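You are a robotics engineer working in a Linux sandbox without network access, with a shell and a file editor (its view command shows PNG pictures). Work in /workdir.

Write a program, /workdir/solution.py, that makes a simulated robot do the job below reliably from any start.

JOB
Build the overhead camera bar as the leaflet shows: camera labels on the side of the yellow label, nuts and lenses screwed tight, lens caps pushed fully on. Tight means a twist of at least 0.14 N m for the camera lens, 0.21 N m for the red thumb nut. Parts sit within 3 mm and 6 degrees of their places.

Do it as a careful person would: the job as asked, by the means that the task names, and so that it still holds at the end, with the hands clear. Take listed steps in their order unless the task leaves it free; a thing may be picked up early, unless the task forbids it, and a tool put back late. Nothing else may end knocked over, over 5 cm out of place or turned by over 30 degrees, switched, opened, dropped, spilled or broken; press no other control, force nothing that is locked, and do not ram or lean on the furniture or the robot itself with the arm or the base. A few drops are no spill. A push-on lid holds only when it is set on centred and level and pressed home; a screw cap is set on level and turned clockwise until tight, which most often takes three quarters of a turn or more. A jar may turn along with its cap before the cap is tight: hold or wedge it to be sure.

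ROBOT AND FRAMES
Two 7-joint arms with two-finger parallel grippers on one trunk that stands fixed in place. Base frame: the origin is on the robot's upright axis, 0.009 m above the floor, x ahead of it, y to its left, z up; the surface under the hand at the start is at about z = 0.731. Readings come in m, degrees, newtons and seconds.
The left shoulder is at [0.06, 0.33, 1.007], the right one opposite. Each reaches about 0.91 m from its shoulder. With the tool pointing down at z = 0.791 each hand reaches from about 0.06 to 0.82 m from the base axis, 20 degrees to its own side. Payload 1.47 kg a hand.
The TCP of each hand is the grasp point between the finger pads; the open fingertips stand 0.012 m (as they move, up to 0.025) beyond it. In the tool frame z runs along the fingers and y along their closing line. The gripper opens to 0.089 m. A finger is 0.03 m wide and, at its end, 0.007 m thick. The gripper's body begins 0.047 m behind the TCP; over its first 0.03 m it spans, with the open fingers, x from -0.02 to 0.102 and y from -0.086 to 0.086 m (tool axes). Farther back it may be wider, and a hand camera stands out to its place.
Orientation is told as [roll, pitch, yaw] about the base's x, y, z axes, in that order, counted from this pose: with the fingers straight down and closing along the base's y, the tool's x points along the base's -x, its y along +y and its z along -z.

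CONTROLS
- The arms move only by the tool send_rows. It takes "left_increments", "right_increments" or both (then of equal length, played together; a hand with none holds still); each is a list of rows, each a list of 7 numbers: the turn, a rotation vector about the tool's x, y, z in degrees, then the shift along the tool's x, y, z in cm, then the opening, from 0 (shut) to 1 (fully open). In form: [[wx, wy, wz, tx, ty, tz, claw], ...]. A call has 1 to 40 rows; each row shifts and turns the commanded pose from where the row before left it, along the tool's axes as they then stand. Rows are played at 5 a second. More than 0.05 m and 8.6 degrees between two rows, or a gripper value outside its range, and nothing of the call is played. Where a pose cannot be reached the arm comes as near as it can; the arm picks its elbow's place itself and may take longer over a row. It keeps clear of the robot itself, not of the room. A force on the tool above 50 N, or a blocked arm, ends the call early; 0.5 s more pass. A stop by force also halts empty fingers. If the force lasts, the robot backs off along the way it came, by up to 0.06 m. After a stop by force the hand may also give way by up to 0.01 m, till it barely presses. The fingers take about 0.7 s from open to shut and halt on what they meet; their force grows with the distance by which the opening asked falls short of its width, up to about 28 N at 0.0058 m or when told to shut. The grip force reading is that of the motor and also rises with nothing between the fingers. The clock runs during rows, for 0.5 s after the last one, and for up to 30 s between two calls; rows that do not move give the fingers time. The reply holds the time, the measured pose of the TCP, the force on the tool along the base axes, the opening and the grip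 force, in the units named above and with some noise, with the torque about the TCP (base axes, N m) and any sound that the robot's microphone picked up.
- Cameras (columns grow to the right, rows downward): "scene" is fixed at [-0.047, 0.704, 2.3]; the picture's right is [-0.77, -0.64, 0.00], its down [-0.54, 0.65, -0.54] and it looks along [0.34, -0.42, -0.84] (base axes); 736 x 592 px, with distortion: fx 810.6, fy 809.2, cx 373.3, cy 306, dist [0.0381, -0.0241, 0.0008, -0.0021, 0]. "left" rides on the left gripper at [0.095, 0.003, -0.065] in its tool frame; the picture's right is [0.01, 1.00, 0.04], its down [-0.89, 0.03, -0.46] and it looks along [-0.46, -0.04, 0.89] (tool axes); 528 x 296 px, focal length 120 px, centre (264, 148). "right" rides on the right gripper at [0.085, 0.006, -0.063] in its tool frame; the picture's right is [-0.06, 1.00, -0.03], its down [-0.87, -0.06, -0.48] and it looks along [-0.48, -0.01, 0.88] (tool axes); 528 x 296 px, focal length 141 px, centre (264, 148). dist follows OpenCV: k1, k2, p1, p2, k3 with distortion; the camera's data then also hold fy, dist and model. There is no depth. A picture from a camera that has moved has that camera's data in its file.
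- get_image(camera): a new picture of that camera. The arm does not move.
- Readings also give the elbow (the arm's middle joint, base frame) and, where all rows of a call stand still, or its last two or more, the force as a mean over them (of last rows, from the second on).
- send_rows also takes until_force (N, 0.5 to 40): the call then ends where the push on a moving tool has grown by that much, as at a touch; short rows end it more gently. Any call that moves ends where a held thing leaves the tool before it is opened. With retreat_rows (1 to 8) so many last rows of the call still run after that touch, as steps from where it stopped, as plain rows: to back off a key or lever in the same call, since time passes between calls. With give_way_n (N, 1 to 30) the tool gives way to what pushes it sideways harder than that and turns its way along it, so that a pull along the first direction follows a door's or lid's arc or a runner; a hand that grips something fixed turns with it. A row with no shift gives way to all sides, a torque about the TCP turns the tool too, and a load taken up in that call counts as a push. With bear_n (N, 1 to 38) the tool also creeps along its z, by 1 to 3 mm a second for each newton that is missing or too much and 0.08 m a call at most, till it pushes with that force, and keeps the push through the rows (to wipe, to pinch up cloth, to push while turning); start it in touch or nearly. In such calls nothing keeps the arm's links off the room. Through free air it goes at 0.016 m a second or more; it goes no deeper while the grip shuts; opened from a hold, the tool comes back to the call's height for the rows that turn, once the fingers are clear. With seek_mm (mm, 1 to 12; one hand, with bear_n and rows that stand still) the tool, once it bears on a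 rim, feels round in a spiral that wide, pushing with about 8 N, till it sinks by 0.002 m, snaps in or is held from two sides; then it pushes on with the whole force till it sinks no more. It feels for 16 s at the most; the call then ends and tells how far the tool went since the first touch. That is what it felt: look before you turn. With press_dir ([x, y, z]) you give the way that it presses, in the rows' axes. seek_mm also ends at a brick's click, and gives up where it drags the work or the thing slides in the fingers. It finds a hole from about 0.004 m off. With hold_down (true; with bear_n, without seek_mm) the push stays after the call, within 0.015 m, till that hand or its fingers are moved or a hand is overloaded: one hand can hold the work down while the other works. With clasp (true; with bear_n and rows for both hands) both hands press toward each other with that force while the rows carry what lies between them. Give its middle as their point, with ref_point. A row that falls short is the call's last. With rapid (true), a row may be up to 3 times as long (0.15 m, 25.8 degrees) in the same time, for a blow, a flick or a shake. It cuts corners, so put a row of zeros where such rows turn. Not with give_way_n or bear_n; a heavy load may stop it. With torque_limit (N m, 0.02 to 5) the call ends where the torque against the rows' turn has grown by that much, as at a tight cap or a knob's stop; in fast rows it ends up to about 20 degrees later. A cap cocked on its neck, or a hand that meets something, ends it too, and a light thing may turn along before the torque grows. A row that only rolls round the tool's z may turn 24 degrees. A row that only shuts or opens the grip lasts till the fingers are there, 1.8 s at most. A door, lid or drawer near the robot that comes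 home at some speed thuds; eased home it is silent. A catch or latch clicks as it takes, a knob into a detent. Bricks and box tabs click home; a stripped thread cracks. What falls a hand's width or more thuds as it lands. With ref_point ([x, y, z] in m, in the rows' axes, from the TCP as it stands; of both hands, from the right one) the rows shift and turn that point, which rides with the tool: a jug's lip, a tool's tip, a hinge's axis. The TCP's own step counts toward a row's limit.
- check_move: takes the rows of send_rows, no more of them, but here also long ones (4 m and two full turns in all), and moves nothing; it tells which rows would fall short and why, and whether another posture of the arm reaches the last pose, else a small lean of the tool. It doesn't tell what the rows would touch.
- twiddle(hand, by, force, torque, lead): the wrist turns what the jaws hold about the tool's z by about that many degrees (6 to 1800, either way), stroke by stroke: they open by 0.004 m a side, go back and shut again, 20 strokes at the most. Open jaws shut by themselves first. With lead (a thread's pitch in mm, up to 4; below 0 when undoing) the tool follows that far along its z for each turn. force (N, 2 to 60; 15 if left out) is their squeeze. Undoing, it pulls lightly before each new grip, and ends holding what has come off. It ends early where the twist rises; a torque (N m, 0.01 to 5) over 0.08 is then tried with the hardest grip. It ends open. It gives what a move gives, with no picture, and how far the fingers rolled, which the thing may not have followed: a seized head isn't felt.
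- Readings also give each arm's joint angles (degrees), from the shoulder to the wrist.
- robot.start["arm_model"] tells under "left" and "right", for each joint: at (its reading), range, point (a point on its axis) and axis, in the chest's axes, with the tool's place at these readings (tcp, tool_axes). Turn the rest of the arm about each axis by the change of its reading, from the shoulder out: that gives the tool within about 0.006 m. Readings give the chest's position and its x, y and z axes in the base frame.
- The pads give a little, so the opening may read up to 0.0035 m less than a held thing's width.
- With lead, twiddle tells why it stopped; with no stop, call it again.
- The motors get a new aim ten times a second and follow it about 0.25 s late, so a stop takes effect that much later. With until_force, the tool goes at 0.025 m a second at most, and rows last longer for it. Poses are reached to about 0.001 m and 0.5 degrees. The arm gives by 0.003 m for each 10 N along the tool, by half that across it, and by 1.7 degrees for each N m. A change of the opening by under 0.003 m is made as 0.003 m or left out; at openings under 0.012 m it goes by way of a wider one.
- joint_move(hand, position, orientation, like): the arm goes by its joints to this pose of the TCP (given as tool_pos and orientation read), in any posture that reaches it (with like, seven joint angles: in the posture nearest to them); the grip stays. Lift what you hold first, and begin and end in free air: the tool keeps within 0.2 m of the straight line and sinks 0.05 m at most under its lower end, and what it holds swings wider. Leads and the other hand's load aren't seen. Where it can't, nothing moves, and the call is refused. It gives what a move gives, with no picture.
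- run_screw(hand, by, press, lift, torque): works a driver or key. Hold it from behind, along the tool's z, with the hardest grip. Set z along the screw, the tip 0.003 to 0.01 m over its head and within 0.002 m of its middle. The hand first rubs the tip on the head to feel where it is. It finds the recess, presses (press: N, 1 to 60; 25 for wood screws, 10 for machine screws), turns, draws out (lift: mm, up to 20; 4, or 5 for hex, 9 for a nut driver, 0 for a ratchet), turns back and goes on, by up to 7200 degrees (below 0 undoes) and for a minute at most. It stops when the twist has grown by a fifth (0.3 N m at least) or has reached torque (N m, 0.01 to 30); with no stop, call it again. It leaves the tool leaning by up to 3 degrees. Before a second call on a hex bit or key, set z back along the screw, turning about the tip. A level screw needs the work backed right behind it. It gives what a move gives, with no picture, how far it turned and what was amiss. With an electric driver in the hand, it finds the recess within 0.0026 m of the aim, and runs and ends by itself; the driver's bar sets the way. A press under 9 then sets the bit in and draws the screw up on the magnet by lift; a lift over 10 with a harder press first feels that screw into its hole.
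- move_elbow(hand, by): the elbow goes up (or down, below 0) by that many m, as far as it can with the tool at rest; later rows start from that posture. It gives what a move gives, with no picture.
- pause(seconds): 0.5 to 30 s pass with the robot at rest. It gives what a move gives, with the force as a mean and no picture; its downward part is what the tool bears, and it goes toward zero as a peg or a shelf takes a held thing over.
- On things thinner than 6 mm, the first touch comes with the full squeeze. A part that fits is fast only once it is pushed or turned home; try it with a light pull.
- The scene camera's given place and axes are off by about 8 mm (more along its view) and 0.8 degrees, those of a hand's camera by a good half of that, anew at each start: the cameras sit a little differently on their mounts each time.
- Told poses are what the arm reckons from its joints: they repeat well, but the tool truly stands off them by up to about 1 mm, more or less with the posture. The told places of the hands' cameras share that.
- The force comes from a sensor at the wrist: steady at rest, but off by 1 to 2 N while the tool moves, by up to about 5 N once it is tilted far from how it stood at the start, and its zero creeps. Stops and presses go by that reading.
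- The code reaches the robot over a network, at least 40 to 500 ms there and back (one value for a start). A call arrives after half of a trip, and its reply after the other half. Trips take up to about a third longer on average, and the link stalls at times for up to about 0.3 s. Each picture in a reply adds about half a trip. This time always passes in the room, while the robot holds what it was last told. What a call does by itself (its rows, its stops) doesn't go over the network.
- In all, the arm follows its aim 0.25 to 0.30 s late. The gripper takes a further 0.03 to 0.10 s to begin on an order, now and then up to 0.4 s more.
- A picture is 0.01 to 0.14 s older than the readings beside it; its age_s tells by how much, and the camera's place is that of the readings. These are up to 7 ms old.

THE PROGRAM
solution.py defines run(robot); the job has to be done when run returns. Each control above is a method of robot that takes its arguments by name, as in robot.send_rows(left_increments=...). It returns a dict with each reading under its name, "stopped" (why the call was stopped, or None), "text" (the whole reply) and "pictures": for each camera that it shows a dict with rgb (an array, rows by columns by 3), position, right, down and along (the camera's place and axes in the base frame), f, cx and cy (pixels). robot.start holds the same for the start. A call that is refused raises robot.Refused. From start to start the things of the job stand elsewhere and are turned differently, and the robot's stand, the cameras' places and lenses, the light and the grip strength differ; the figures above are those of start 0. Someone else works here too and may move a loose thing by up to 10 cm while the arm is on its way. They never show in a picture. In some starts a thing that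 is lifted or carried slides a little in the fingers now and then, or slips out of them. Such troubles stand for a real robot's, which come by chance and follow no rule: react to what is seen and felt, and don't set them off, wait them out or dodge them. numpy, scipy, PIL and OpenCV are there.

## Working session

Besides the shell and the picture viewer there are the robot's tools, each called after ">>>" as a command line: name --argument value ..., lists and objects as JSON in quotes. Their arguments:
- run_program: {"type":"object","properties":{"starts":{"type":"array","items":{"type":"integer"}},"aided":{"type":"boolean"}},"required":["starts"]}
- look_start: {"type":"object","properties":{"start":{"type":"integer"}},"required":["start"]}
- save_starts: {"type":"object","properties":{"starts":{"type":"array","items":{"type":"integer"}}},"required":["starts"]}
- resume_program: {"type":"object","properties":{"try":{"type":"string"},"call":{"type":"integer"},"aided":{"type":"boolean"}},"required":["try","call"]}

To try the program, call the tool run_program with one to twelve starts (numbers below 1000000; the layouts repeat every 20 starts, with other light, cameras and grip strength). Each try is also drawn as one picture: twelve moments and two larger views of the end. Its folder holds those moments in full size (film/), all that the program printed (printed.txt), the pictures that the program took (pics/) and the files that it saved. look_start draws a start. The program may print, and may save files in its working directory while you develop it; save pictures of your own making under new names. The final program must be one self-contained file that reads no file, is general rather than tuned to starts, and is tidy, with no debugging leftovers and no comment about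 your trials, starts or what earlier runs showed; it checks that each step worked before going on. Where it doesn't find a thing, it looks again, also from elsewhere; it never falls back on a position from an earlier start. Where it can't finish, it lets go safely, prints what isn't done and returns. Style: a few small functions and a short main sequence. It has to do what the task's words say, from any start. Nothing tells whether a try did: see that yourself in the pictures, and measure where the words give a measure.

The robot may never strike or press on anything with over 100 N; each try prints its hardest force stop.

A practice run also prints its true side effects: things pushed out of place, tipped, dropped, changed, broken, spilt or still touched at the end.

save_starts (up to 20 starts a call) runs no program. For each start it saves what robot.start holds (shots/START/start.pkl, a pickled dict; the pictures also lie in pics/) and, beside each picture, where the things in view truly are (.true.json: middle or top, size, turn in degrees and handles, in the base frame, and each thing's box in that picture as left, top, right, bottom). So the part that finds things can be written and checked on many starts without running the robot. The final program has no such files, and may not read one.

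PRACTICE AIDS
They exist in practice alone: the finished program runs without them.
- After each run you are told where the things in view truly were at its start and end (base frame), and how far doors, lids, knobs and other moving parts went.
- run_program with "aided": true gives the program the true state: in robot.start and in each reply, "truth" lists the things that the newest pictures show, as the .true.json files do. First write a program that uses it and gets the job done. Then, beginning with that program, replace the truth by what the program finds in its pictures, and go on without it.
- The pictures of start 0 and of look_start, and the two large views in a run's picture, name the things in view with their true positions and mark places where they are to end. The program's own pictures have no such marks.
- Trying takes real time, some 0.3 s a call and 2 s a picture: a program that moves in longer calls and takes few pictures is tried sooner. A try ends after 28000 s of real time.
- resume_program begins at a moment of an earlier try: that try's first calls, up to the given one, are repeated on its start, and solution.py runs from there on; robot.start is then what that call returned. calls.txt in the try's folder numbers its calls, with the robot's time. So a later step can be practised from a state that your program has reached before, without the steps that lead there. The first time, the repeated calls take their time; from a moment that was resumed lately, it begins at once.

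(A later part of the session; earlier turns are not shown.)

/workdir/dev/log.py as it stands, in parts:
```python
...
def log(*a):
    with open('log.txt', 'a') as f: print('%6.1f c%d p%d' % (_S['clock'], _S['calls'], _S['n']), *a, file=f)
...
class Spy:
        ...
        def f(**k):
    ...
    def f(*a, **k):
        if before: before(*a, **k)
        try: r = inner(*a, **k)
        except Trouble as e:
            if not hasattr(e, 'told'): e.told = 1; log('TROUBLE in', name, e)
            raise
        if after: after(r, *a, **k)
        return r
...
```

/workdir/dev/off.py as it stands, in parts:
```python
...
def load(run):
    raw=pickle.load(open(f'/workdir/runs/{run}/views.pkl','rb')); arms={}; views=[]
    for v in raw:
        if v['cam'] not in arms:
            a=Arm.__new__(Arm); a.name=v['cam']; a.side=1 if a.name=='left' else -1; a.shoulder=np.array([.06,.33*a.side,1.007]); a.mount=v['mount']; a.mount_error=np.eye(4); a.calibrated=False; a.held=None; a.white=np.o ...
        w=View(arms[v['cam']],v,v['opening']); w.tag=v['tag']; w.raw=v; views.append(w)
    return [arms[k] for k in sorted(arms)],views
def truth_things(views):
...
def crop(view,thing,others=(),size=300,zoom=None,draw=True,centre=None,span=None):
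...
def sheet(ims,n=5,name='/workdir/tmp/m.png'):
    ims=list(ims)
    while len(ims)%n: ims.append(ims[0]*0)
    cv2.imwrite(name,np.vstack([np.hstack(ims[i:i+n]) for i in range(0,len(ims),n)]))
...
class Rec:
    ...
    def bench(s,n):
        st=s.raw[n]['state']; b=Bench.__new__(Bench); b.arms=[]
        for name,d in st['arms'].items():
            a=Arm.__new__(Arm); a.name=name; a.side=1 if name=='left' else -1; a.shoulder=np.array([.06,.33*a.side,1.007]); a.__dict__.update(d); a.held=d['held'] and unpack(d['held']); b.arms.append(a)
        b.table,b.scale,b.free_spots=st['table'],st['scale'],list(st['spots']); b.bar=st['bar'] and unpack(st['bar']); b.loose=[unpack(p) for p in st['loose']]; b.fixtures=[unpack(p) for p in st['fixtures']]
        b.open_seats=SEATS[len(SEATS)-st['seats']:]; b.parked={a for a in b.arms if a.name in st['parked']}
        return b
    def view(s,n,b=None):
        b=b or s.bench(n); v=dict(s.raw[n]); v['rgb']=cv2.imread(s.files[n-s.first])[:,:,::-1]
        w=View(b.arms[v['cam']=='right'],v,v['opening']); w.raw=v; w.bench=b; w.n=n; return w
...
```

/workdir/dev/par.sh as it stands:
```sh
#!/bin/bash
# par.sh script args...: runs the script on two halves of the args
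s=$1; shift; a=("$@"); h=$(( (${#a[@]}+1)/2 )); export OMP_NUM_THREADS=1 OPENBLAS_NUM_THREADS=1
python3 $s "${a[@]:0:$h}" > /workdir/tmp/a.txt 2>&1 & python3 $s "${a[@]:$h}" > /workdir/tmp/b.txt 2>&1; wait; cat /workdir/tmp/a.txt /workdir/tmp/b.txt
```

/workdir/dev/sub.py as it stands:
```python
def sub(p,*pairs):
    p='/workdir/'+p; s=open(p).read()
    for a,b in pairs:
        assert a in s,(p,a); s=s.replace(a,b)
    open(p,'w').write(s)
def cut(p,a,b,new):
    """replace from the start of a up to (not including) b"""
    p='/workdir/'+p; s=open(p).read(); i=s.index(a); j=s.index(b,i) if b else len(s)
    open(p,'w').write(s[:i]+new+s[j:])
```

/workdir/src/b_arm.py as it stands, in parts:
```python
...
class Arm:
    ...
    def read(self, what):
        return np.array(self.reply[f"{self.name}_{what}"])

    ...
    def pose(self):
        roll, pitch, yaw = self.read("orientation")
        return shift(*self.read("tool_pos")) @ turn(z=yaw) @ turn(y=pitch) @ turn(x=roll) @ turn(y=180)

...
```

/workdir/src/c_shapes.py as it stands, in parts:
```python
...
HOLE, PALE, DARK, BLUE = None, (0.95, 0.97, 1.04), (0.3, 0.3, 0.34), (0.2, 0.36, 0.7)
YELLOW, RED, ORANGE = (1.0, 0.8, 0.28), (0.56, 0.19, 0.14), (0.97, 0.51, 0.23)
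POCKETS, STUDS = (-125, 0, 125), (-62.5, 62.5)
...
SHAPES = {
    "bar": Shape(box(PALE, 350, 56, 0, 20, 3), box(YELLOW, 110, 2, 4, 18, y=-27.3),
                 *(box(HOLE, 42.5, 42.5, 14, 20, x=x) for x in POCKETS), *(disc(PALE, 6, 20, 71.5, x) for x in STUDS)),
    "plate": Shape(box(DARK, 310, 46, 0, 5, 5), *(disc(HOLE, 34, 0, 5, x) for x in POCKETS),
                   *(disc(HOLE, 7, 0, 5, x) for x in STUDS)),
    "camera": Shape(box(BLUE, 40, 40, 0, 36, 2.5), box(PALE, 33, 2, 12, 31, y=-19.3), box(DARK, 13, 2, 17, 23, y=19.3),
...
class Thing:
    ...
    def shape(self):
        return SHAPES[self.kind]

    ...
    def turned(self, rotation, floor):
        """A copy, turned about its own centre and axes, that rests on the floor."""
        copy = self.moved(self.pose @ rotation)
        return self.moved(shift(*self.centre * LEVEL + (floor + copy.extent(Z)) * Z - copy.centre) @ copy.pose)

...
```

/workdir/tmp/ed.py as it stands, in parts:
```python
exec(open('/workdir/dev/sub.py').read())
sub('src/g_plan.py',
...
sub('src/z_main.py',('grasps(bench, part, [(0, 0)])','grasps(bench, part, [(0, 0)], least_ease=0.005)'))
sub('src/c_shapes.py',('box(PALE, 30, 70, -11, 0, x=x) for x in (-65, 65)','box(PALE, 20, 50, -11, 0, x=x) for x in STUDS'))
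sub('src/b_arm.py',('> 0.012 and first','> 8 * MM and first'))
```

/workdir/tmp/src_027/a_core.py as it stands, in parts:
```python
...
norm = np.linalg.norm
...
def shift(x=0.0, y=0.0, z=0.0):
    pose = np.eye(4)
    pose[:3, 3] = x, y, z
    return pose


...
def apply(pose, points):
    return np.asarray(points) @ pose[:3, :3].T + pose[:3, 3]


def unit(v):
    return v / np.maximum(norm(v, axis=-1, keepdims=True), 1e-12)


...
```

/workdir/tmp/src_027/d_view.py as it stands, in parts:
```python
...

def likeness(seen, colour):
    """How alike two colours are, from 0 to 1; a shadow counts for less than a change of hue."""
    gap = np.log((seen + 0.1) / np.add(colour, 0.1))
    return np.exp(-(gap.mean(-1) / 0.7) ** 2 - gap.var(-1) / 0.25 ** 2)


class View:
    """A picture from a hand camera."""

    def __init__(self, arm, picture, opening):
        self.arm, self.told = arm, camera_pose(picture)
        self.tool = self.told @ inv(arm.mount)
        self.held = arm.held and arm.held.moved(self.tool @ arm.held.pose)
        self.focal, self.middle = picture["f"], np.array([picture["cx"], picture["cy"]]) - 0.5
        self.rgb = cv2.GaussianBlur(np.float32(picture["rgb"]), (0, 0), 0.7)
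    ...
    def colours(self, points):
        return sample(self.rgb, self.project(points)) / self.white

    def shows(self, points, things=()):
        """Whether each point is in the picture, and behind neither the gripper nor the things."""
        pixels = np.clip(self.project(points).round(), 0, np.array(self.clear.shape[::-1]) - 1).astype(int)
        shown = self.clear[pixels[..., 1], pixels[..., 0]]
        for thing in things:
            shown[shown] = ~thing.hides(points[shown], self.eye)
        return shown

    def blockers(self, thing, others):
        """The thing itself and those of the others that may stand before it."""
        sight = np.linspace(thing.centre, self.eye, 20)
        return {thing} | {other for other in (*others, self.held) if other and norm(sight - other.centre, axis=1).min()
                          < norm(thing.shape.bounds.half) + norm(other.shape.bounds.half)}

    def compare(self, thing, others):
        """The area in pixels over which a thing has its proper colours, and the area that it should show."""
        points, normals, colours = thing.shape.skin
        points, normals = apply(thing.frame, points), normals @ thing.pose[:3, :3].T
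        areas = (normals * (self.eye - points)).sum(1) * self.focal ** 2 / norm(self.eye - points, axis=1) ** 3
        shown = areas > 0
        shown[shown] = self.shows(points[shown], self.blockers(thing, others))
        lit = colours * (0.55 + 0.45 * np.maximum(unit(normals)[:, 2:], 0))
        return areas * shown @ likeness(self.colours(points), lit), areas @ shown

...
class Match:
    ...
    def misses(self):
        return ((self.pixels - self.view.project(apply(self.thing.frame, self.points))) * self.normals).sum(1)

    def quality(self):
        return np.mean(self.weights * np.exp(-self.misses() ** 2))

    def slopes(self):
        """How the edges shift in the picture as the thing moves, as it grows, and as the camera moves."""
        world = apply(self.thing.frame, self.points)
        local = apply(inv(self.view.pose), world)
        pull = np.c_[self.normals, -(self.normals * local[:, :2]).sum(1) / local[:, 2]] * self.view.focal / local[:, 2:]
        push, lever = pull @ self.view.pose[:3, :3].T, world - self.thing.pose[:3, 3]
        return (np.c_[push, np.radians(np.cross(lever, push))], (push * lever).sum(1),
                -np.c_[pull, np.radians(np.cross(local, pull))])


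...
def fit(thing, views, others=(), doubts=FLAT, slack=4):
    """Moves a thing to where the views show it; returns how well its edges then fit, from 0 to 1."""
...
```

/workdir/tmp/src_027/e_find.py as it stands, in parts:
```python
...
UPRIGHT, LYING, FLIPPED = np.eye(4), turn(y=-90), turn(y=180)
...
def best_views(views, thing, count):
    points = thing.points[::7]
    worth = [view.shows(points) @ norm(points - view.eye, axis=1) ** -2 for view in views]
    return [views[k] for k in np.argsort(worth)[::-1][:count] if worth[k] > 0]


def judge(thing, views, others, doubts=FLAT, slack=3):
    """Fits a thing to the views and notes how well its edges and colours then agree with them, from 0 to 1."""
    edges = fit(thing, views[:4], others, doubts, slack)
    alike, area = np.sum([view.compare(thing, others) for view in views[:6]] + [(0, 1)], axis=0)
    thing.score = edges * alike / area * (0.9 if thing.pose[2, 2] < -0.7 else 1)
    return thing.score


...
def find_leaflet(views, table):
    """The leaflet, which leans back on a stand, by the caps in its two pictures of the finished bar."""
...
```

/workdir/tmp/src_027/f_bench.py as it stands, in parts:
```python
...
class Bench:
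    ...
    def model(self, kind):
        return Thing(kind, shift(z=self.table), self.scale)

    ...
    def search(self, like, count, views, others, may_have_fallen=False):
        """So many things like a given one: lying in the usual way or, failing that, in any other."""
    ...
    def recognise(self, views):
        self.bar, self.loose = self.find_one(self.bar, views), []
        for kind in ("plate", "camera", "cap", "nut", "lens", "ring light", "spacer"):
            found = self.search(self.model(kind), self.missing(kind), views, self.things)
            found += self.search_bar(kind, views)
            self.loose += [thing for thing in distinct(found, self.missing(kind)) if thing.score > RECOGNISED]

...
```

View /workdir/tmp/m.png

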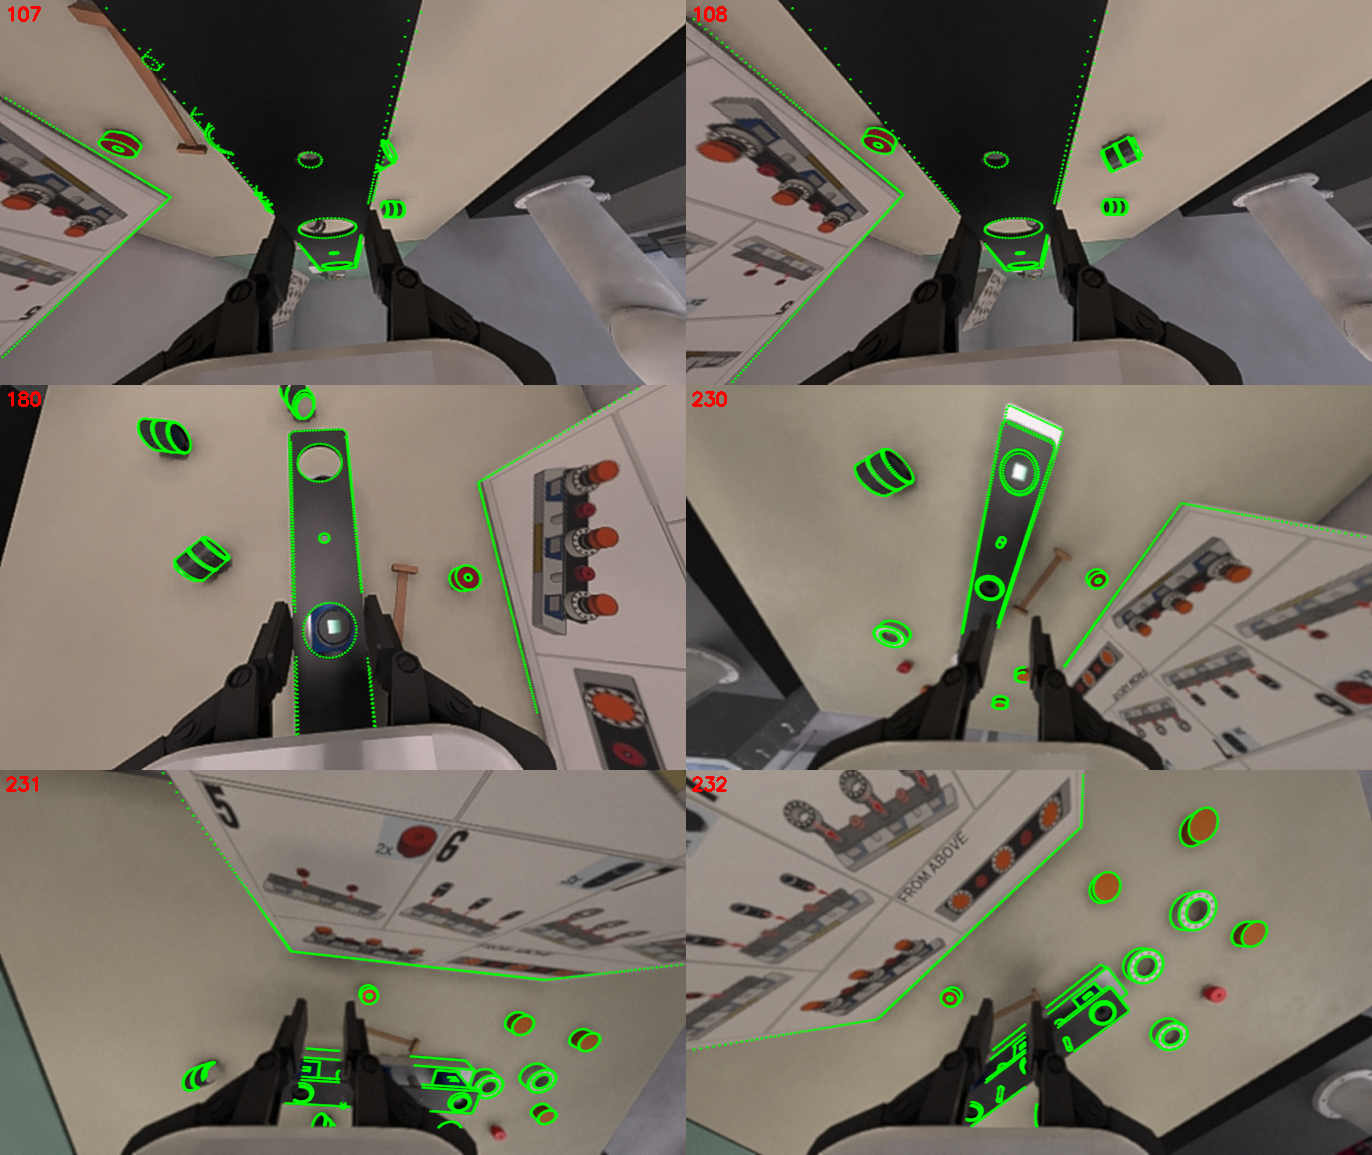

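```bash
cd /workdir && for d in runs/027_* runs/028_*; do echo -n "${d#runs/} "; awk '/DONE spacer 62/{f=1} /DONE plate/{f=0} f' $d/log.txt | awk '/picked/{l=$7} /  bar bar/{sub(/.*sc/,"sc"); sub(/tilt.*/,""); printf "lean %s %s", l, $0} /wiggled/{printf "w"} /  in /{printf " in %s", $5}'; echo -n "  | nuts:"; head -24 $d/log.txt | awk '/^      nut/{printf " %s", $NF}'; echo -n " min:"; head -24 $d/log.txt | awk '/^      /{k=$1; v=substr($NF,3); if(!(k in m)||v<m[k])m[k]=v} END{for(k in m) printf " %s %s", substr(k,1,3), m[k]}'; echo; done; grep -l "bar has moved" runs/02[5-8]*/log.txt
```

```text
027_start125 lean 0 sc0.48 err [ 0.1 -1.  -0.7] yaw -0  in -0.2  | nuts: sc0.46 sc0.41 min: cam 0.46 spa 0.43 cap 0.52 nut 0.41 pla 0.56 rin 0.71 lea 0.31 len 0.57 bar 0.55
027_start126 lean 0 sc0.50 err [ 1.4 -0.1 -0.2] yaw 1  in 0.5  | nuts: sc0.29 sc0.24 min: cam 0.40 spa 0.41 cap 0.29 nut 0.24 pla 0.52 rin 0.70 lea 0.20 len 0.56 bar 0.48
027_start130 lean 15 sc0.47 err [ 1.3 -0.4  0.7] yaw -0 www in 0.5  | nuts: sc0.44 sc0.31 min: cam 0.46 spa 0.51 cap 0.64 nut 0.31 pla 0.54 rin 0.65 lea 0.33 len 0.47 bar 0.52
027_start131 lean 15 sc0.44 err [-0.  -1.5 -0.2] yaw -0 w in 0.1  | nuts: sc0.33 sc0.27 min: cam 0.37 spa 0.48 cap 0.59 nut 0.27 pla 0.58 rin 0.72 lea 0.27 len 0.58 bar 0.53
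027_start132 lean 0 sc0.52 err [-0.6 -0.6 -0.1] yaw 1  in 0.4  | nuts: sc0.48 sc0.41 min: cam 0.37 spa 0.41 cap 0.55 nut 0.41 pla 0.56 rin 0.68 lea 0.25 len 0.61 bar 0.52
027_start133 lean 35 sc0.46 err [0.4 0.6 0.3] yaw 0  in -0.2  | nuts: sc0.42 sc0.39 min: cam 0.44 spa 0.34 cap 0.43 nut 0.39 pla 0.45 rin 0.65 lea 0.32 len 0.55 bar 0.51
027_start134 lean 0 sc0.45 err [-1.   1.  -0.3] yaw -1  in -0.4  | nuts: sc0.52 sc0.47 min: cam 0.39 spa 0.55 cap 0.57 nut 0.47 pla 0.63 rin 0.75 lea 0.31 len 0.51 bar 0.55
027_start135 lean 0 sc0.37 err [-0.6 -1.  -0.3] yaw 1 w in 3.1  | nuts: sc0.28 sc0.28 min: cam 0.42 spa 0.39 cap 0.45 nut 0.28 pla 0.45 rin 0.64 lea 0.16 len 0.53 bar 0.39
027_start136 lean 0 sc0.37 err [-0.6 -1.  -0.8] yaw 0  in -1.0  | nuts: sc0.39 sc0.32 min: cam 0.43 spa 0.65 cap 0.29 nut 0.32 pla 0.54 rin 0.64 lea 0.26 len 0.55 bar 0.51
027_start137 lean 0 sc0.43 err [-0.   1.7  0.7] yaw -0  in -0.2  | nuts: sc0.47 sc0.46 min: cam 0.35 spa 0.36 cap 0.50 nut 0.46 pla 0.44 rin 0.65 lea 0.24 len 0.47 bar 0.49
027_start138 lean 0 sc0.46 err [ 0.   0.  -0.4] yaw 0 w in 0.2  | nuts: sc0.34 sc0.32 min: cam 0.45 spa 0.58 cap 0.56 nut 0.32 pla 0.51 rin 0.65 lea 0.30 len 0.60 bar 0.54
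027_start139 lean 25 sc0.40 err [ 0.9 -0.7  0.5] yaw -1 www in 2.5  | nuts: sc0.30 sc0.27 min: cam 0.37 spa 0.27 cap 0.35 nut 0.27 pla 0.58 rin 0.75 lea 0.32 len 0.57 bar 0.58
028_start140 lean 15 sc0.49 err [ 0.3 -0.3 -0.7] yaw 0 www in 0.7  | nuts: sc0.48 sc0.42 min: cam 0.48 spa 0.51 cap 0.61 nut 0.42 pla 0.67 rin 0.67 lea 0.34 len 0.60 bar 0.54
028_start141 lean 15 sc0.51 err [ 0.1  0.8 -0.3] yaw -0  in 1.0  | nuts: sc0.46 sc0.43 min: cam 0.46 spa 0.48 cap 0.61 nut 0.43 pla 0.56 rin 0.70 lea 0.16 len 0.58 bar 0.58
028_start142 lean 45 sc0.40 err [-2.   0.6  0.3] yaw -1 www in 2.5  | nuts: sc0.22 min: cam 0.31 spa 0.32 cap 0.58 nut 0.22 pla 0.47 rin 0.67 lea 0.27 len 0.45 bar 0.41
028_start143 lean 0 sc0.44 err [ 0.4  0.4 -0.1] yaw 0  in 0.1  | nuts: sc0.45 sc0.43 min: cam 0.35 spa 0.41 cap 0.50 nut 0.43 pla 0.47 rin 0.71 lea 0.20 len 0.48 bar 0.53
028_start144 lean 0 sc0.45 err [0.5 1.7 0. ] yaw -0 w in 0.2  | nuts: sc0.38 sc0.30 min: cam 0.30 spa 0.37 cap 0.59 nut 0.30 pla 0.52 rin 0.74 lea 0.27 len 0.46 bar 0.34
028_start147 lean -15 sc0.38 err [-0.1  1.2 -0.7] yaw -0 w in -1.3  | nuts: sc0.31 sc0.21 min: cam 0.31 spa 0.35 cap 0.39 nut 0.21 pla 0.56 rin 0.65 lea 0.19 len 0.46 bar 0.42
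028_start148 lean 0 sc0.48 err [0.8 0.1 0.1] yaw 0  in 0.3  | nuts: sc0.46 sc0.42 min: cam 0.44 spa 0.43 cap 0.49 nut 0.42 pla 0.64 rin 0.69 lea 0.33 len 0.55 bar 0.47
028_start149 lean 35 sc0.52 err [ 0.3 -0.2  0. ] yaw 0  in 0.6  | nuts: sc0.40 sc0.34 min: cam 0.46 spa 0.54 cap 0.56 nut 0.34 pla 0.68 rin 0.61 lea 0.33 len 0.54 bar 0.56
028_start160 lean 15 sc0.48 err [-0.5 -0.6 -0.6] yaw 1 w in 0.4  | nuts: sc0.50 sc0.39 min: cam 0.45 spa 0.57 cap 0.57 nut 0.39 pla 0.71 rin 0.64 lea 0.31 len 0.59 bar 0.49
028_start161 lean 15 sc0.46 err [-2.2 -1.2  0. ] yaw -0 w in 1.6  | nuts: sc0.37 sc0.37 min: cam 0.43 spa 0.60 cap 0.54 nut 0.37 pla 0.56 rin 0.72 lea 0.29 len 0.60 bar 0.63
028_start162 lean -25 sc0.37 err [ 0.9 -0.2  0. ] yaw -0 w in 0.8  | nuts: sc0.36 sc0.25 min: cam 0.41 spa 0.46 cap 0.48 nut 0.25 pla 0.60 rin 0.71 lea 0.23 len 0.53 bar 0.46
028_start168   | nuts: sc0.41 sc0.39 min: cam 0.38 spa 0.43 cap 0.55 nut 0.39 pla 0.62 rin 0.69 lea 0.22 len 0.54 bar 0.52
runs/028_start142/log.txt
```

```bash
cd /workdir && cat > dev/t18.py <<'EOF'
exec(open('/workdir/dev/off.py').read())
r=Rec('028_start142'); b=r.bench(45); views=[r.view(n,b) for n in range(3,45)]
ims=[]
for c in ([.469,-.219],[.7653,.1125]):
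    t=Thing('nut',shift(*c,b.table),b.scale); vs=best_views(views,t,6)
    for rot in (UPRIGHT,FLIPPED):
        u=t.turned(rot,b.table); e=fit(u,vs[:4]); print(c,e,[np.round(v.compare(u,[]),0) for v in vs],judge(u,vs,[]),u.centre)
    for v in vs[:4]:
        ims.append(crop(v,t,draw=False)); print(v.arm.name,v.white,v.colours(apply(t.frame,[[.009,0,.017],[-.009,0,.017]])).mean(0))
sheet(ims,4)
EOF
python3 dev/t18.py
```

```text
Traceback (most recent call last):
  File "/workdir/dev/t18.py", line 2, in <module>
    r=Rec('028_start142'); b=r.bench(45); views=[r.view(n,b) for n in range(3,45)]
                                                 ~~~~~~^^^^^
  File "<string>", line 90, in view
KeyError: 3
```

View /workdir/tmp/m.png

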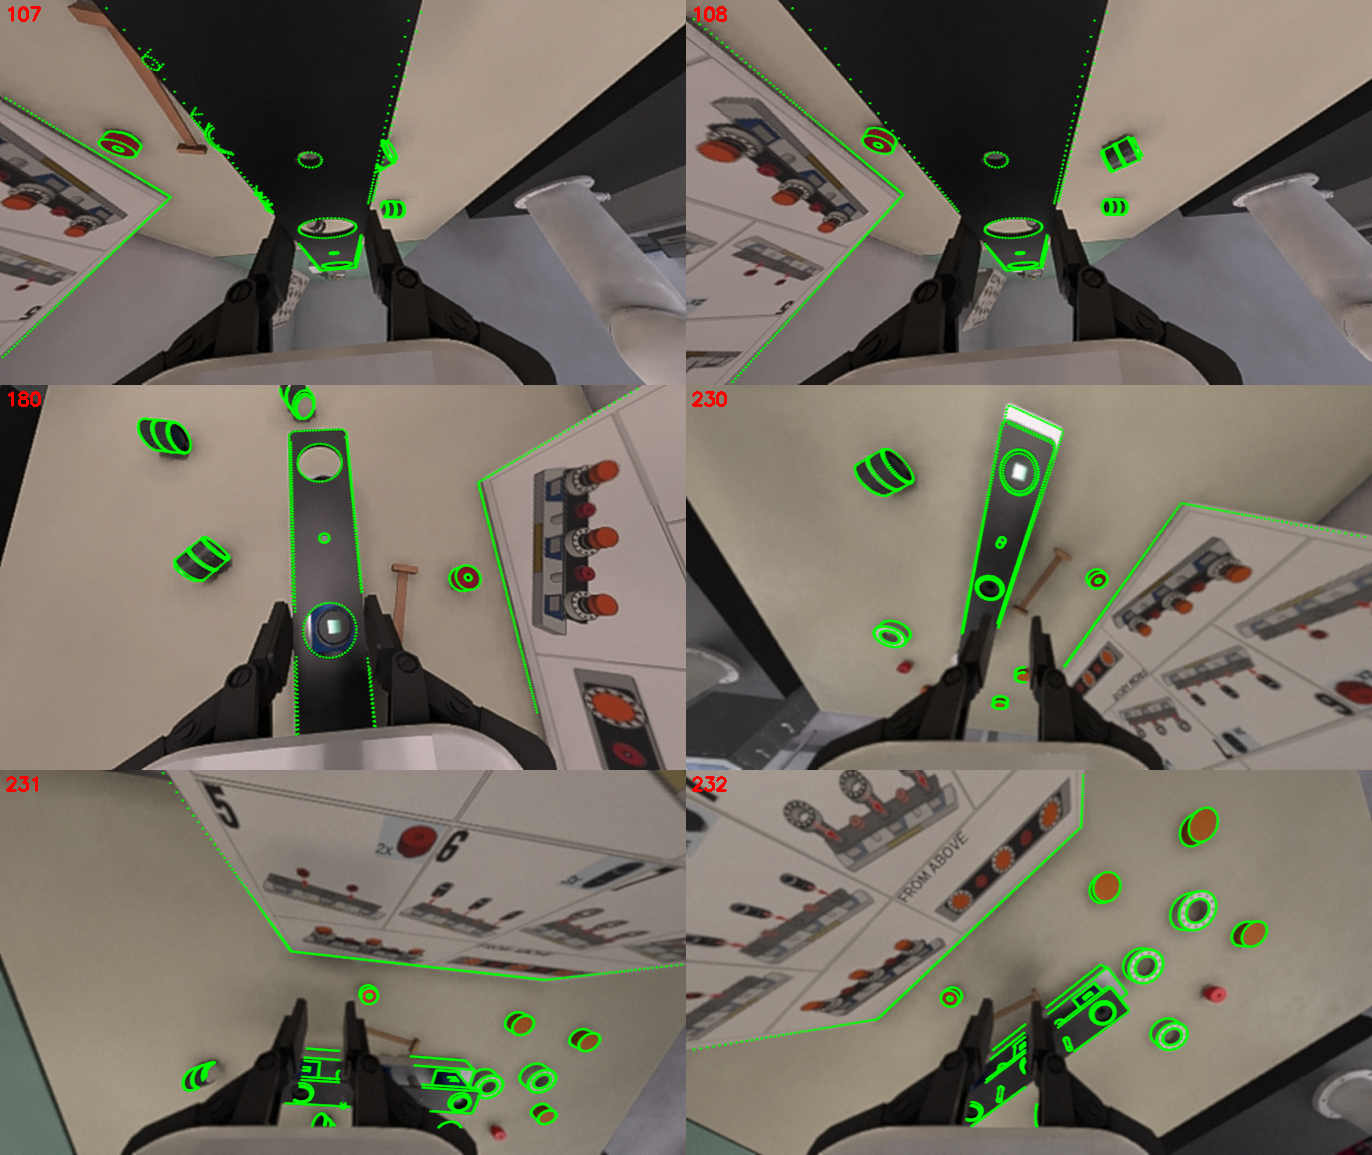

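```bash
cd /workdir && sed -i 's/range(3,45)/range(r.first,45)/' dev/t18.py && sed -i 's/draw=False)/draw=False,size=200)/' dev/t18.py && python3 dev/t18.py; wc -l runs/028_start168/log.txt; ls runs/028_start168 | head -30
```

```text
[0.469, -0.219] 0.8249418356049009 [array([ 25., 252.]), array([ 50., 217.]), array([ 25., 167.]), array([ 38., 165.]), array([ 33., 145.]), array([ 20., 124.])] 0.14865323119623655 [ 0.4691 -0.219   0.7441]
[0.469, -0.219] 0.39375114759132124 [array([ 26., 265.]), array([ 52., 223.]), array([ 29., 174.]), array([ 41., 173.]), array([ 36., 153.]), array([ 22., 131.])] 0.06549259514545612 [ 0.4688 -0.2188  0.7441]
right [155.0425 139.3571 127.0768] [1.5239 0.3394 0.6267]
right [164.7578 148.0022 134.2241] [0.9112 0.1892 0.3598]
right [151.9049 136.3531 123.5979] [1.1337 0.276  0.4666]
right [148.2603 133.5101 121.7391] [0.896  0.1842 0.3536]
[0.7653, 0.1125] 0.7750261621347357 [array([ 22., 150.]), array([ 64., 143.]), array([ 36., 133.]), array([ 25., 140.]), array([29., 68.]), array([25., 67.])] 0.22616218969782262 [0.7653 0.1125 0.7441]
[0.7653, 0.1125] 0.3698091098331065 [array([ 24., 157.]), array([ 69., 147.]), array([ 38., 136.]), array([ 29., 146.]), array([30., 70.]), array([27., 69.])] 0.09926751562221946 [0.7654 0.113  0.7441]
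left [143.5188 133.7756 118.1514] [1.545  0.4442 0.523 ]
left [164.7329 153.7258 135.4098] [0.7577 0.2105 0.2379]
left [129.5639 121.1053 107.2186] [1.1345 0.3271 0.379 ]
right [134.932  121.9586 112.2779] [1.0357 0.2039 0.3906]
269 runs/028_start168/log.txt
calls.txt
film
film.png
log.txt
pics
printed.txt
solution.py
state152.pkl
state184.pkl
state239.pkl
state293.pkl
state350.pkl
state391.pkl
state435.pkl
state474.pkl
state550.pkl
state609.pkl
state759.pkl
state790.pkl
state821.pkl
state868.pkl
state912.pkl
state953.pkl
state996.pkl
views.pkl
```

```bash
cd /workdir && cat > dev/t19.py <<'EOF'
exec(open('/workdir/dev/off.py').read())
import re
for run in sys.argv[1:]:
    r=Rec(run); n=int(re.search(r'p(\d+) survey',open(r.dir+'/log.txt').read()).group(1))
    b=r.bench(n+1); views=[r.view(k,b) for k in range(r.first,n+1)]; D={}
    for t in b.loose+[b.bar]:
        rows=[]
        for v in best_views(views,t,6):
            points, normals, colours = t.shape.skin
            points, normals = apply(t.frame, points), normals @ t.pose[:3, :3].T
            areas = (normals * (v.eye - points)).sum(1) * v.focal ** 2 / norm(v.eye - points, axis=1) ** 3
            shown = areas > 0; shown[shown] = v.shows(points[shown], v.blockers(t, b.things))
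            rows.append(np.c_[v.colours(points),colours,unit(normals)[:,2],areas][shown])
        D.setdefault(t.kind,[]).append((np.vstack(rows),fit(t,best_views(views,t,4),b.things)))
    pickle.dump(D,open(f'/workdir/tmp/col_{run}.pkl','wb'))
    s=run[-3:]+' w %s'%np.round(np.median([v.white for v in views],0))
    for k in ('nut','cap','camera'):
        a=np.vstack([x[0] for x in D[k]]); a=a[(a[:,6]>.5)&(a[:,3]==SHAPES[k].solids[0].colour[0])]; s+=' %s %s'%(k,np.round(np.median(a[:,:3],0),2))
    print(s)
EOF
dev/par.sh dev/t19.py $(cd runs; ls -d 025_* 027_* 028_*)
```

```text
101 w [182. 182. 156.] nut [0.52 0.21 0.23] cap [0.9  0.52 0.18] camera [0.21 0.29 0.55]
103 w [137. 130. 124.] nut [0.74 0.26 0.31] cap [1.01 0.6  0.32] camera [0.29 0.42 0.81]
105 w [139. 132. 118.] nut [0.76 0.27 0.31] cap [1.05 0.57 0.18] camera [0.27 0.4  0.76]
106 w [189. 178. 182.] nut [0.52 0.2  0.14] cap [0.84 0.48 0.3 ] camera [0.22 0.34 0.59]
107 w [252. 253. 243.] nut [0.56 0.26 0.19] cap [0.81 0.52 0.32] camera [0.21 0.34 0.55]
109 w [178. 173. 154.] nut [0.66 0.21 0.23] cap [1.1  0.61 0.33] camera [0.27 0.38 0.74]
125 w [168. 169. 140.] nut [0.61 0.22 0.22] cap [0.92 0.53 0.18] camera [0.21 0.31 0.54]
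126 w [181. 184. 173.] nut [0.67 0.26 0.34] cap [0.87 0.57 0.42] camera [0.26 0.39 0.73]
130 w [177. 175. 158.] nut [0.54 0.18 0.11] cap [1.   0.57 0.27] camera [0.22 0.33 0.59]
131 w [177. 172. 165.] nut [0.88 0.34 0.39] cap [1.21 0.69 0.26] camera [0.27 0.42 0.67]
132 w [164. 153. 143.] nut [0.65 0.24 0.16] cap [1.17 0.63 0.34] camera [0.28 0.47 0.86]
133 w [199. 186. 182.] nut [0.67 0.2  0.21] cap [1.08 0.63 0.42] camera [0.25 0.4  0.65]
134 w [208. 209. 187.] nut [0.68 0.25 0.2 ] cap [0.84 0.47 0.21] camera [0.31 0.43 0.83]
135 w [154. 147. 142.] nut [0.73 0.2  0.27] cap [1.35 0.71 0.26] camera [0.23 0.37 0.68]
136 w [193. 188. 158.] nut [0.68 0.24 0.3 ] cap [0.92 0.45 0.39] camera [0.24 0.31 0.6 ]
137 w [147. 144. 141.] nut [0.77 0.28 0.27] cap [1.24 0.67 0.39] camera [0.28 0.42 0.7 ]
138 w [196. 186. 165.] nut [0.68 0.25 0.12] cap [0.91 0.49 0.27] camera [0.21 0.35 0.59]
139 w [168. 159. 145.] nut [0.71 0.27 0.37] cap [0.92 0.5  0.39] camera [0.24 0.38 0.61]
140 w [190. 185. 172.] nut [0.54 0.23 0.14] cap [1.05 0.56 0.32] camera [0.21 0.34 0.59]
141 w [167. 155. 153.] nut [0.55 0.19 0.13] cap [1.01 0.53 0.25] camera [0.18 0.34 0.63]
142 w [155. 139. 127.] nut [0.91 0.3  0.39] cap [0.99 0.54 0.3 ] camera [0.35 0.47 0.78]
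143 w [153. 149. 137.] nut [0.71 0.25 0.26] cap [1.01 0.57 0.36] camera [0.31 0.41 0.77]
144 w [170. 157. 138.] nut [0.67 0.3  0.16] cap [1.13 0.71 0.31] camera [0.27 0.42 0.78]
147 w [169. 173. 155.] nut [0.77 0.31 0.39] cap [0.97 0.55 0.37] camera [0.33 0.45 0.79]
148 w [164. 159. 138.] nut [0.71 0.21 0.15] cap [0.94 0.53 0.16] camera [0.23 0.37 0.62]
149 w [182. 179. 173.] nut [0.6  0.18 0.08] cap [0.82 0.47 0.28] camera [0.2  0.3  0.54]
160 w [203. 201. 155.] nut [0.6  0.25 0.21] cap [0.94 0.48 0.26] camera [0.23 0.32 0.64]
161 w [154. 152. 139.] nut [0.62 0.22 0.12] cap [1.14 0.6  0.37] camera [0.24 0.36 0.78]
162 w [159. 148. 145.] nut [0.86 0.26 0.33] cap [1.09 0.62 0.18] camera [0.27 0.37 0.56]
168 w [166. 168. 149.] nut [0.65 0.24 0.11] cap [0.81 0.47 0.18] camera [0.26 0.37 0.69]
```

```bash
cd /workdir && cat > dev/t20.py <<'EOF'
exec(open('/workdir/dev/off.py').read())
Ds={f[-7:-4]:pickle.load(open(f,'rb')) for f in sorted(glob.glob('/workdir/tmp/col_*.pkl'))}
OLD=dict(PALE=(0.95, 0.97, 1.04),DARK=(0.3, 0.3, 0.34),BLUE=(0.2, 0.36, 0.7),YELLOW=(1.0, 0.8, 0.28),RED=(0.56, 0.19, 0.14),ORANGE=(0.97, 0.51, 0.23))
for name,c in OLD.items():
  for k in Ds['142']:
    for lo,hi in((.5,2),(-1,.5)):
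      m=[np.median(a[:,:3],0) for D in Ds.values() for a,e in D[k] if len(a:=a[(a[:,3]==c[0])&(a[:,6]>lo)&(a[:,6]<hi)])>5]
      if m: print(name,k,'top' if lo>0 else 'side',np.round(np.exp(np.log(np.add(m,.1)).mean(0))-.1,2),end=' | ')
  print()
def ev(new,side=.55,tb=.7,th=.25):
    out=''
    for k in Ds['142']:
        S=[]
        for run,D in Ds.items():
            for a,e in D[k]:
                col=a[:,3:6].copy()
                for n,c in new.items(): col[a[:,3]==OLD[n][0]]=c
                lit=col*(side+(1-side)*np.maximum(a[:,6:7],0)); gap=np.log((a[:,:3]+.1)/(lit+.1))
                S.append((e*np.average(np.exp(-(gap.mean(-1)/tb)**2-gap.var(-1)/th**2),weights=a[:,7]),run))
        S.sort(); out+='%s %.2f(%s) %.2f %.2f| '%(k[:3],S[0][0],S[0][1],S[len(S)//10][0],S[len(S)//2][0])
    print(out)
ev({})
N=dict(RED=(.68,.23,.23),ORANGE=(1,.55,.28),BLUE=(.24,.37,.68))
ev(N); ev(N,th=.28); ev(N,side=.65); ev(N,tb=.8)
ev(dict(N,RED=(.72,.22,.24)));ev(dict(N,RED=(.72,.21,.21)))
EOF
python3 dev/t20.py
```

```text
  File "/workdir/dev/t20.py", line 7
    m=[np.median(a[:,:3],0) for D in Ds.values() for a,e in D[k] if len(a:=a[(a[:,3]==c[0])&(a[:,6]>lo)&(a[:,6]<hi)])>5]
                                                                        ^
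SyntaxError: assignment expression cannot rebind comprehension iteration variable 'a'
```

```bash
cd /workdir && sed -i 's/m=\[np.median(a\[:,:3\],0)/m=[np.median(q[:,:3],0)/; s/len(a:=a/len(q:=a/' dev/t20.py && python3 dev/t20.py
```

```text
PALE camera top [0.5  0.56 0.71] | PALE camera side [0.55 0.58 0.64] | PALE lens top [0.65 0.67 0.71] | PALE lens side [0.59 0.59 0.6 ] | PALE ring light top [0.97 1.01 1.08] | PALE ring light side [0.66 0.68 0.7 ] | PALE spacer top [0.89 0.92 0.98] | PALE spacer side [0.77 0.77 0.77] | PALE bar top [0.77 0.79 0.85] | PALE bar side [0.68 0.69 0.7 ] | 
DARK plate top [0.34 0.35 0.38] | DARK plate side [0.41 0.41 0.42] | DARK camera top [0.3  0.34 0.45] | DARK camera side [0.18 0.25 0.42] | DARK lens top [0.34 0.34 0.37] | DARK lens side [0.33 0.34 0.34] | 
BLUE camera top [0.25 0.37 0.66] | BLUE camera side [0.31 0.38 0.55] | 
YELLOW bar top [0.83 0.85 0.88] | YELLOW bar side [0.63 0.61 0.51] | 
RED nut top [0.66 0.24 0.21] | RED nut side [0.57 0.37 0.35] | 
ORANGE cap top [0.99 0.55 0.28] | ORANGE cap side [0.65 0.45 0.35] | 
pla 0.44(105) 0.45 0.56| cam 0.30(144) 0.34 0.43| cap 0.29(126) 0.40 0.57| nut 0.22(147) 0.27 0.39| len 0.19(107) 0.48 0.56| rin 0.10(107) 0.65 0.71| spa 0.27(139) 0.36 0.47| bar 0.34(144) 0.42 0.51| 
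pla 0.44(105) 0.45 0.56| cam 0.31(144) 0.36 0.45| cap 0.40(136) 0.46 0.60| nut 0.25(130) 0.28 0.45| len 0.19(107) 0.48 0.56| rin 0.10(107) 0.65 0.71| spa 0.27(139) 0.36 0.47| bar 0.34(144) 0.42 0.51| 
pla 0.44(105) 0.45 0.56| cam 0.33(144) 0.37 0.46| cap 0.46(136) 0.49 0.62| nut 0.28(130) 0.32 0.47| len 0.19(107) 0.48 0.56| rin 0.10(107) 0.65 0.71| spa 0.27(139) 0.36 0.47| bar 0.34(144) 0.42 0.51| 
pla 0.44(105) 0.45 0.56| cam 0.33(144) 0.38 0.46| cap 0.40(136) 0.46 0.60| nut 0.25(130) 0.29 0.45| len 0.20(107) 0.49 0.57| rin 0.10(107) 0.65 0.72| spa 0.28(139) 0.39 0.51| bar 0.34(144) 0.42 0.52| 
pla 0.46(105) 0.47 0.57| cam 0.33(144) 0.38 0.47| cap 0.40(136) 0.47 0.61| nut 0.26(130) 0.30 0.46| len 0.22(107) 0.49 0.58| rin 0.10(107) 0.66 0.72| spa 0.28(139) 0.37 0.49| bar 0.35(144) 0.43 0.53| 
pla 0.44(105) 0.45 0.56| cam 0.31(144) 0.36 0.45| cap 0.40(136) 0.46 0.60| nut 0.23(130) 0.26 0.44| len 0.19(107) 0.48 0.56| rin 0.10(107) 0.65 0.71| spa 0.27(139) 0.36 0.47| bar 0.34(144) 0.42 0.51| 
pla 0.44(105) 0.45 0.56| cam 0.31(144) 0.36 0.45| cap 0.40(136) 0.46 0.60| nut 0.25(130) 0.29 0.42| len 0.19(107) 0.48 0.56| rin 0.10(107) 0.65 0.71| spa 0.27(139) 0.36 0.47| bar 0.34(144) 0.42 0.51| 
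```

```bash
cd /workdir && python3 - <<'EOF'
exec(open('/workdir/dev/sub.py').read())
sub('src/c_shapes.py',('(0.2, 0.36, 0.7)','(0.24, 0.37, 0.68)'),('(0.56, 0.19, 0.14), (0.97, 0.51, 0.23)','(0.66, 0.23, 0.21), (1.0, 0.55, 0.28)'))
sub('src/d_view.py',('gap.var(-1) / 0.25 ** 2','gap.var(-1) / 0.28 ** 2'),('(0.55 + 0.45 * np','(0.6 + 0.4 * np'))
EOF
grep -n "label_tint" -A12 src/e_find.py | sed -n 1,14p
cat > dev/t21.py <<'EOF'
# replays the first survey's recognise; prints least true scores and best false scores
exec(open('/workdir/dev/off.py').read())
import re
for run in sys.argv[1:]:
    r=Rec(run); n=int(re.search(r'p(\d+) survey',open(r.dir+'/log.txt').read()).group(1))
    b=r.bench(n+1); views=[r.view(k,b) for k in range(r.first,n+1)]; b.bar.shape=SHAPES['bar']; T=truth_things(views)
    b.recognise(views); s=run[-3:]+' n%d'%len(b.loose)
    for k in ("plate","camera", "cap", "nut", "lens", "ring light", "spacer"):
        L=[t for t in b.loose if t.kind==k]
        f=b.search(b.model(k),1,views,b.things)
        s+=' | %s %.2f/%.2f'%(k[:3],min(t.score for t in L),f[0].score if f else 0)
        for t in L:
            if not (t.upright or k=='lens'): s+=' TUMBLED'
            if k!='nut':
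                u=min([u for u in T if u.kind==k],key=lambda u:norm(u.centre-t.centre))
                if norm(u.centre-t.centre)>.003: s+=' BAD%s'%t.centre
                if k=='camera' and u.pose[:3,1]@t.pose[:3,1]<.9: s+=' label'
    if [u for u in T if u.kind=='bar'][0].pose[:3,1]@b.bar.pose[:3,1]<.9: s+=' BARLABEL'
    print(s,'leaf %.2f'%find_leaflet(views,b.table).score,flush=True)
EOF
time dev/par.sh dev/t21.py 025_start107 028_start142 028_start147 027_start130 027_start139 027_start135 028_start144 027_start126
```

```text
36:def label_tint(thing, views, others):
37-    """Above 0 if a thing is warmer in tint where its label should be than its body, which is paler at a slant."""
38-    body, label = thing.shape.solids[:2]
39-    spots = list(itertools.product((-0.8, -0.7, -0.6, 0.6, 0.7, 0.8), [-1], (-0.5, 0, 0.5)))
40-    points = apply(thing.frame, label.centre + label.half * spots)
41-    tints, weights = [0.0], [10.0]
42-    for view in views:
43-        red, _, blue = np.log((view.colours(points) + 0.02) / body.colour).T
44-        facing = np.clip(unit(points - view.eye) @ thing.pose[:3, 1] - 0.15, 0, 0.45)
45-        tints.extend(red - blue - (0.4 if thing.kind == "bar" else 1.1 - facing))
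46-        weights.extend(facing * view.shows(points, view.blockers(thing, others)) / norm(points - view.eye, axis=1) ** 2)
47-    return np.average(tints, weights=weights)
48-
--
107 n17 | pla 0.62/0.04 | cam 0.43/0.02 | cap 0.49/0.00 | nut 0.41/0.00 | len 0.49/0.09 | rin 0.52/0.14 | spa 0.39/0.15 leaf 0.23
142 n17 | pla 0.47/0.08 | cam 0.35/0.02 | cap 0.67/0.02 | nut 0.32/0.00 | len 0.46/0.07 | rin 0.68/0.12 | spa 0.34/0.27 leaf 0.33
147 n17 | pla 0.56/0.13 | cam 0.35/0.04 | cap 0.53/0.00 | nut 0.37/0.00 | len 0.47/0.08 | rin 0.66/0.14 | spa 0.37/0.11 leaf 0.25
130 n17 | pla 0.54/0.05 | cam 0.51/0.00 | cap 0.68/0.02 | nut 0.30/0.00 | len 0.48/0.06 | rin 0.65/0.07 | spa 0.53/0.10 leaf 0.35
139 n17 | pla 0.58/0.09 | cam 0.40/0.05 | cap 0.52/0.00 | nut 0.46/0.00 | len 0.58/0.10 | rin 0.75/0.10 | spa 0.27/0.12 leaf 0.38
135 n17 | pla 0.45/0.11 | cam 0.47/0.00 | cap 0.49/0.00 | nut 0.42/0.00 | len 0.53/0.05 | rin 0.65/0.13 | spa 0.42/0.11 leaf 0.18
144 n17 | pla 0.52/0.04 | cam 0.34/0.05 | cap 0.64/0.00 | nut 0.35/0.00 | len 0.47/0.05 | rin 0.72/0.07 | spa 0.38/0.11 leaf 0.30
126 n17 | pla 0.53/0.09 | cam 0.45/0.03 | cap 0.47/0.00 | nut 0.37/0.00 | len 0.57/0.09 | rin 0.71/0.18 | spa 0.50/0.10 leaf 0.29
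real	5m17.416s
user	10m15.959s
sys	0m3.728s
```

```bash
cd /workdir && python3 - <<'EOF'
exec(open('/workdir/dev/sub.py').read())
sub('src/e_find.py',('else 1.1 - facing','else 0.9 - facing'))
cut('src/d_view.py','def likeness','class View','''def likeness(seen, colour):
    """How alike two colours are, from 0 to 1; a shadow counts for less than the hue, in which strong colours vary."""
    wanted = np.log(np.add(colour, 0.1))
    gap = np.log(seen + 0.1) - wanted
    return np.exp(-(gap.mean(-1) / 0.7) ** 2 - (gap.std(-1) / (0.25 + 0.2 * wanted.std(-1))) ** 2)


''')
EOF
cat > dev/t22.py <<'EOF'
exec(open('/workdir/dev/off.py').read())
import re
ims=[]
for run,k in (('028_start142','spacer'),('027_start126','ring light')):
    r=Rec(run); n=int(re.search(r'p(\d+) survey',open(r.dir+'/log.txt').read()).group(1))
    b=r.bench(n+1); views=[r.view(k,b) for k in range(r.first,n+1)]
    b.loose+=b.search(b.model('nut'),1,views,b.things)
    t=b.search(b.model(k),1,views,b.things)[0]; print(t.centre,t.score,t.pose[2,2])
    ims+=[crop(v,t,b.things,span=25,size=250) for v in best_views(views,t,4)]
sheet(ims,4)
EOF
python3 dev/t22.py
```

```text
[0.9781 0.6598 0.7444] 0.26971120253623 6.123233995736766e-17
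[0.6675 0.5124 0.7604] 0.18091993037533471 6.123233995736766e-17
```

View /workdir/tmp/m.png

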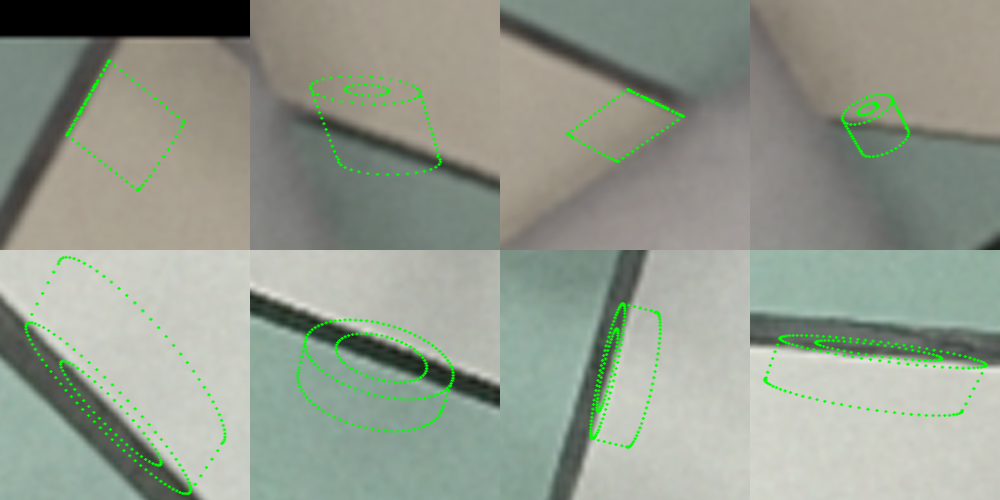

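```bash
cd /workdir && python3 - <<'EOF'
exec(open('/workdir/dev/sub.py').read())
cut('src/d_view.py','    def quality','    def slopes','''    def quality(self):
        """How well the edges fit, from 0 to 1; those that all run one way, like a table's, count for little."""
        found = self.normals.T * self.weights * np.exp(-self.misses() ** 2) @ self.normals
        return np.sqrt(abs(np.linalg.det(found)) / (np.linalg.det(self.normals.T @ self.normals) + 1))

''')
sub('dev/t21.py',("' n%d'%len(b.loose)","' n%d bar %.2f'%(len(b.loose),b.bar.score)"))
EOF
time dev/par.sh dev/t21.py 025_start107 028_start142 028_start147 027_start130 027_start139 027_start135 028_start144 027_start126
```

```text
107 n17 bar 0.44 | pla 0.58/0.03 | cam 0.43/0.03 | cap 0.54/0.02 | nut 0.44/0.02 | len 0.49/0.09 | rin 0.52/0.12 | spa 0.39/0.14 leaf 0.25
142 n17 bar 0.37 | pla 0.47/0.04 | cam 0.35/0.02 | cap 0.70/0.03 | nut 0.37/0.03 | len 0.46/0.08 | rin 0.68/0.11 | spa 0.34/0.17 leaf 0.36
147 n17 bar 0.40 | pla 0.54/0.07 | cam 0.35/0.05 | cap 0.57/0.02 | nut 0.40/0.01 | len 0.45/0.07 | rin 0.66/0.13 | spa 0.37/0.11 leaf 0.28
130 n17 bar 0.52 | pla 0.46/0.03 | cam 0.51/0.03 | cap 0.71/0.02 | nut 0.33/0.00 | len 0.50/0.05 | rin 0.65/0.05 | spa 0.54/0.08 leaf 0.38
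139 n17 bar 0.57 | pla 0.52/0.06 | cam 0.40/0.04 | cap 0.60/0.03 | nut 0.51/0.04 | len 0.59/0.07 | rin 0.75/0.10 | spa 0.28/0.09 leaf 0.41
135 n17 bar 0.40 | pla 0.46/0.04 | cam 0.47/0.00 | cap 0.54/0.03 | nut 0.45/0.00 | len 0.54/0.05 | rin 0.65/0.12 | spa 0.41/0.08 leaf 0.19
144 n17 bar 0.35 | pla 0.49/0.02 | cam 0.34/0.05 | cap 0.68/0.02 | nut 0.39/0.00 | len 0.47/0.06 | rin 0.72/0.05 | spa 0.39/0.08 leaf 0.33
126 n17 bar 0.49 | pla 0.53/0.05 | cam 0.45/0.03 | cap 0.54/0.02 | nut 0.41/0.01 | len 0.58/0.08 | rin 0.71/0.16 | spa 0.51/0.14 leaf 0.33
real	5m25.696s
user	10m36.269s
sys	0m3.624s
```

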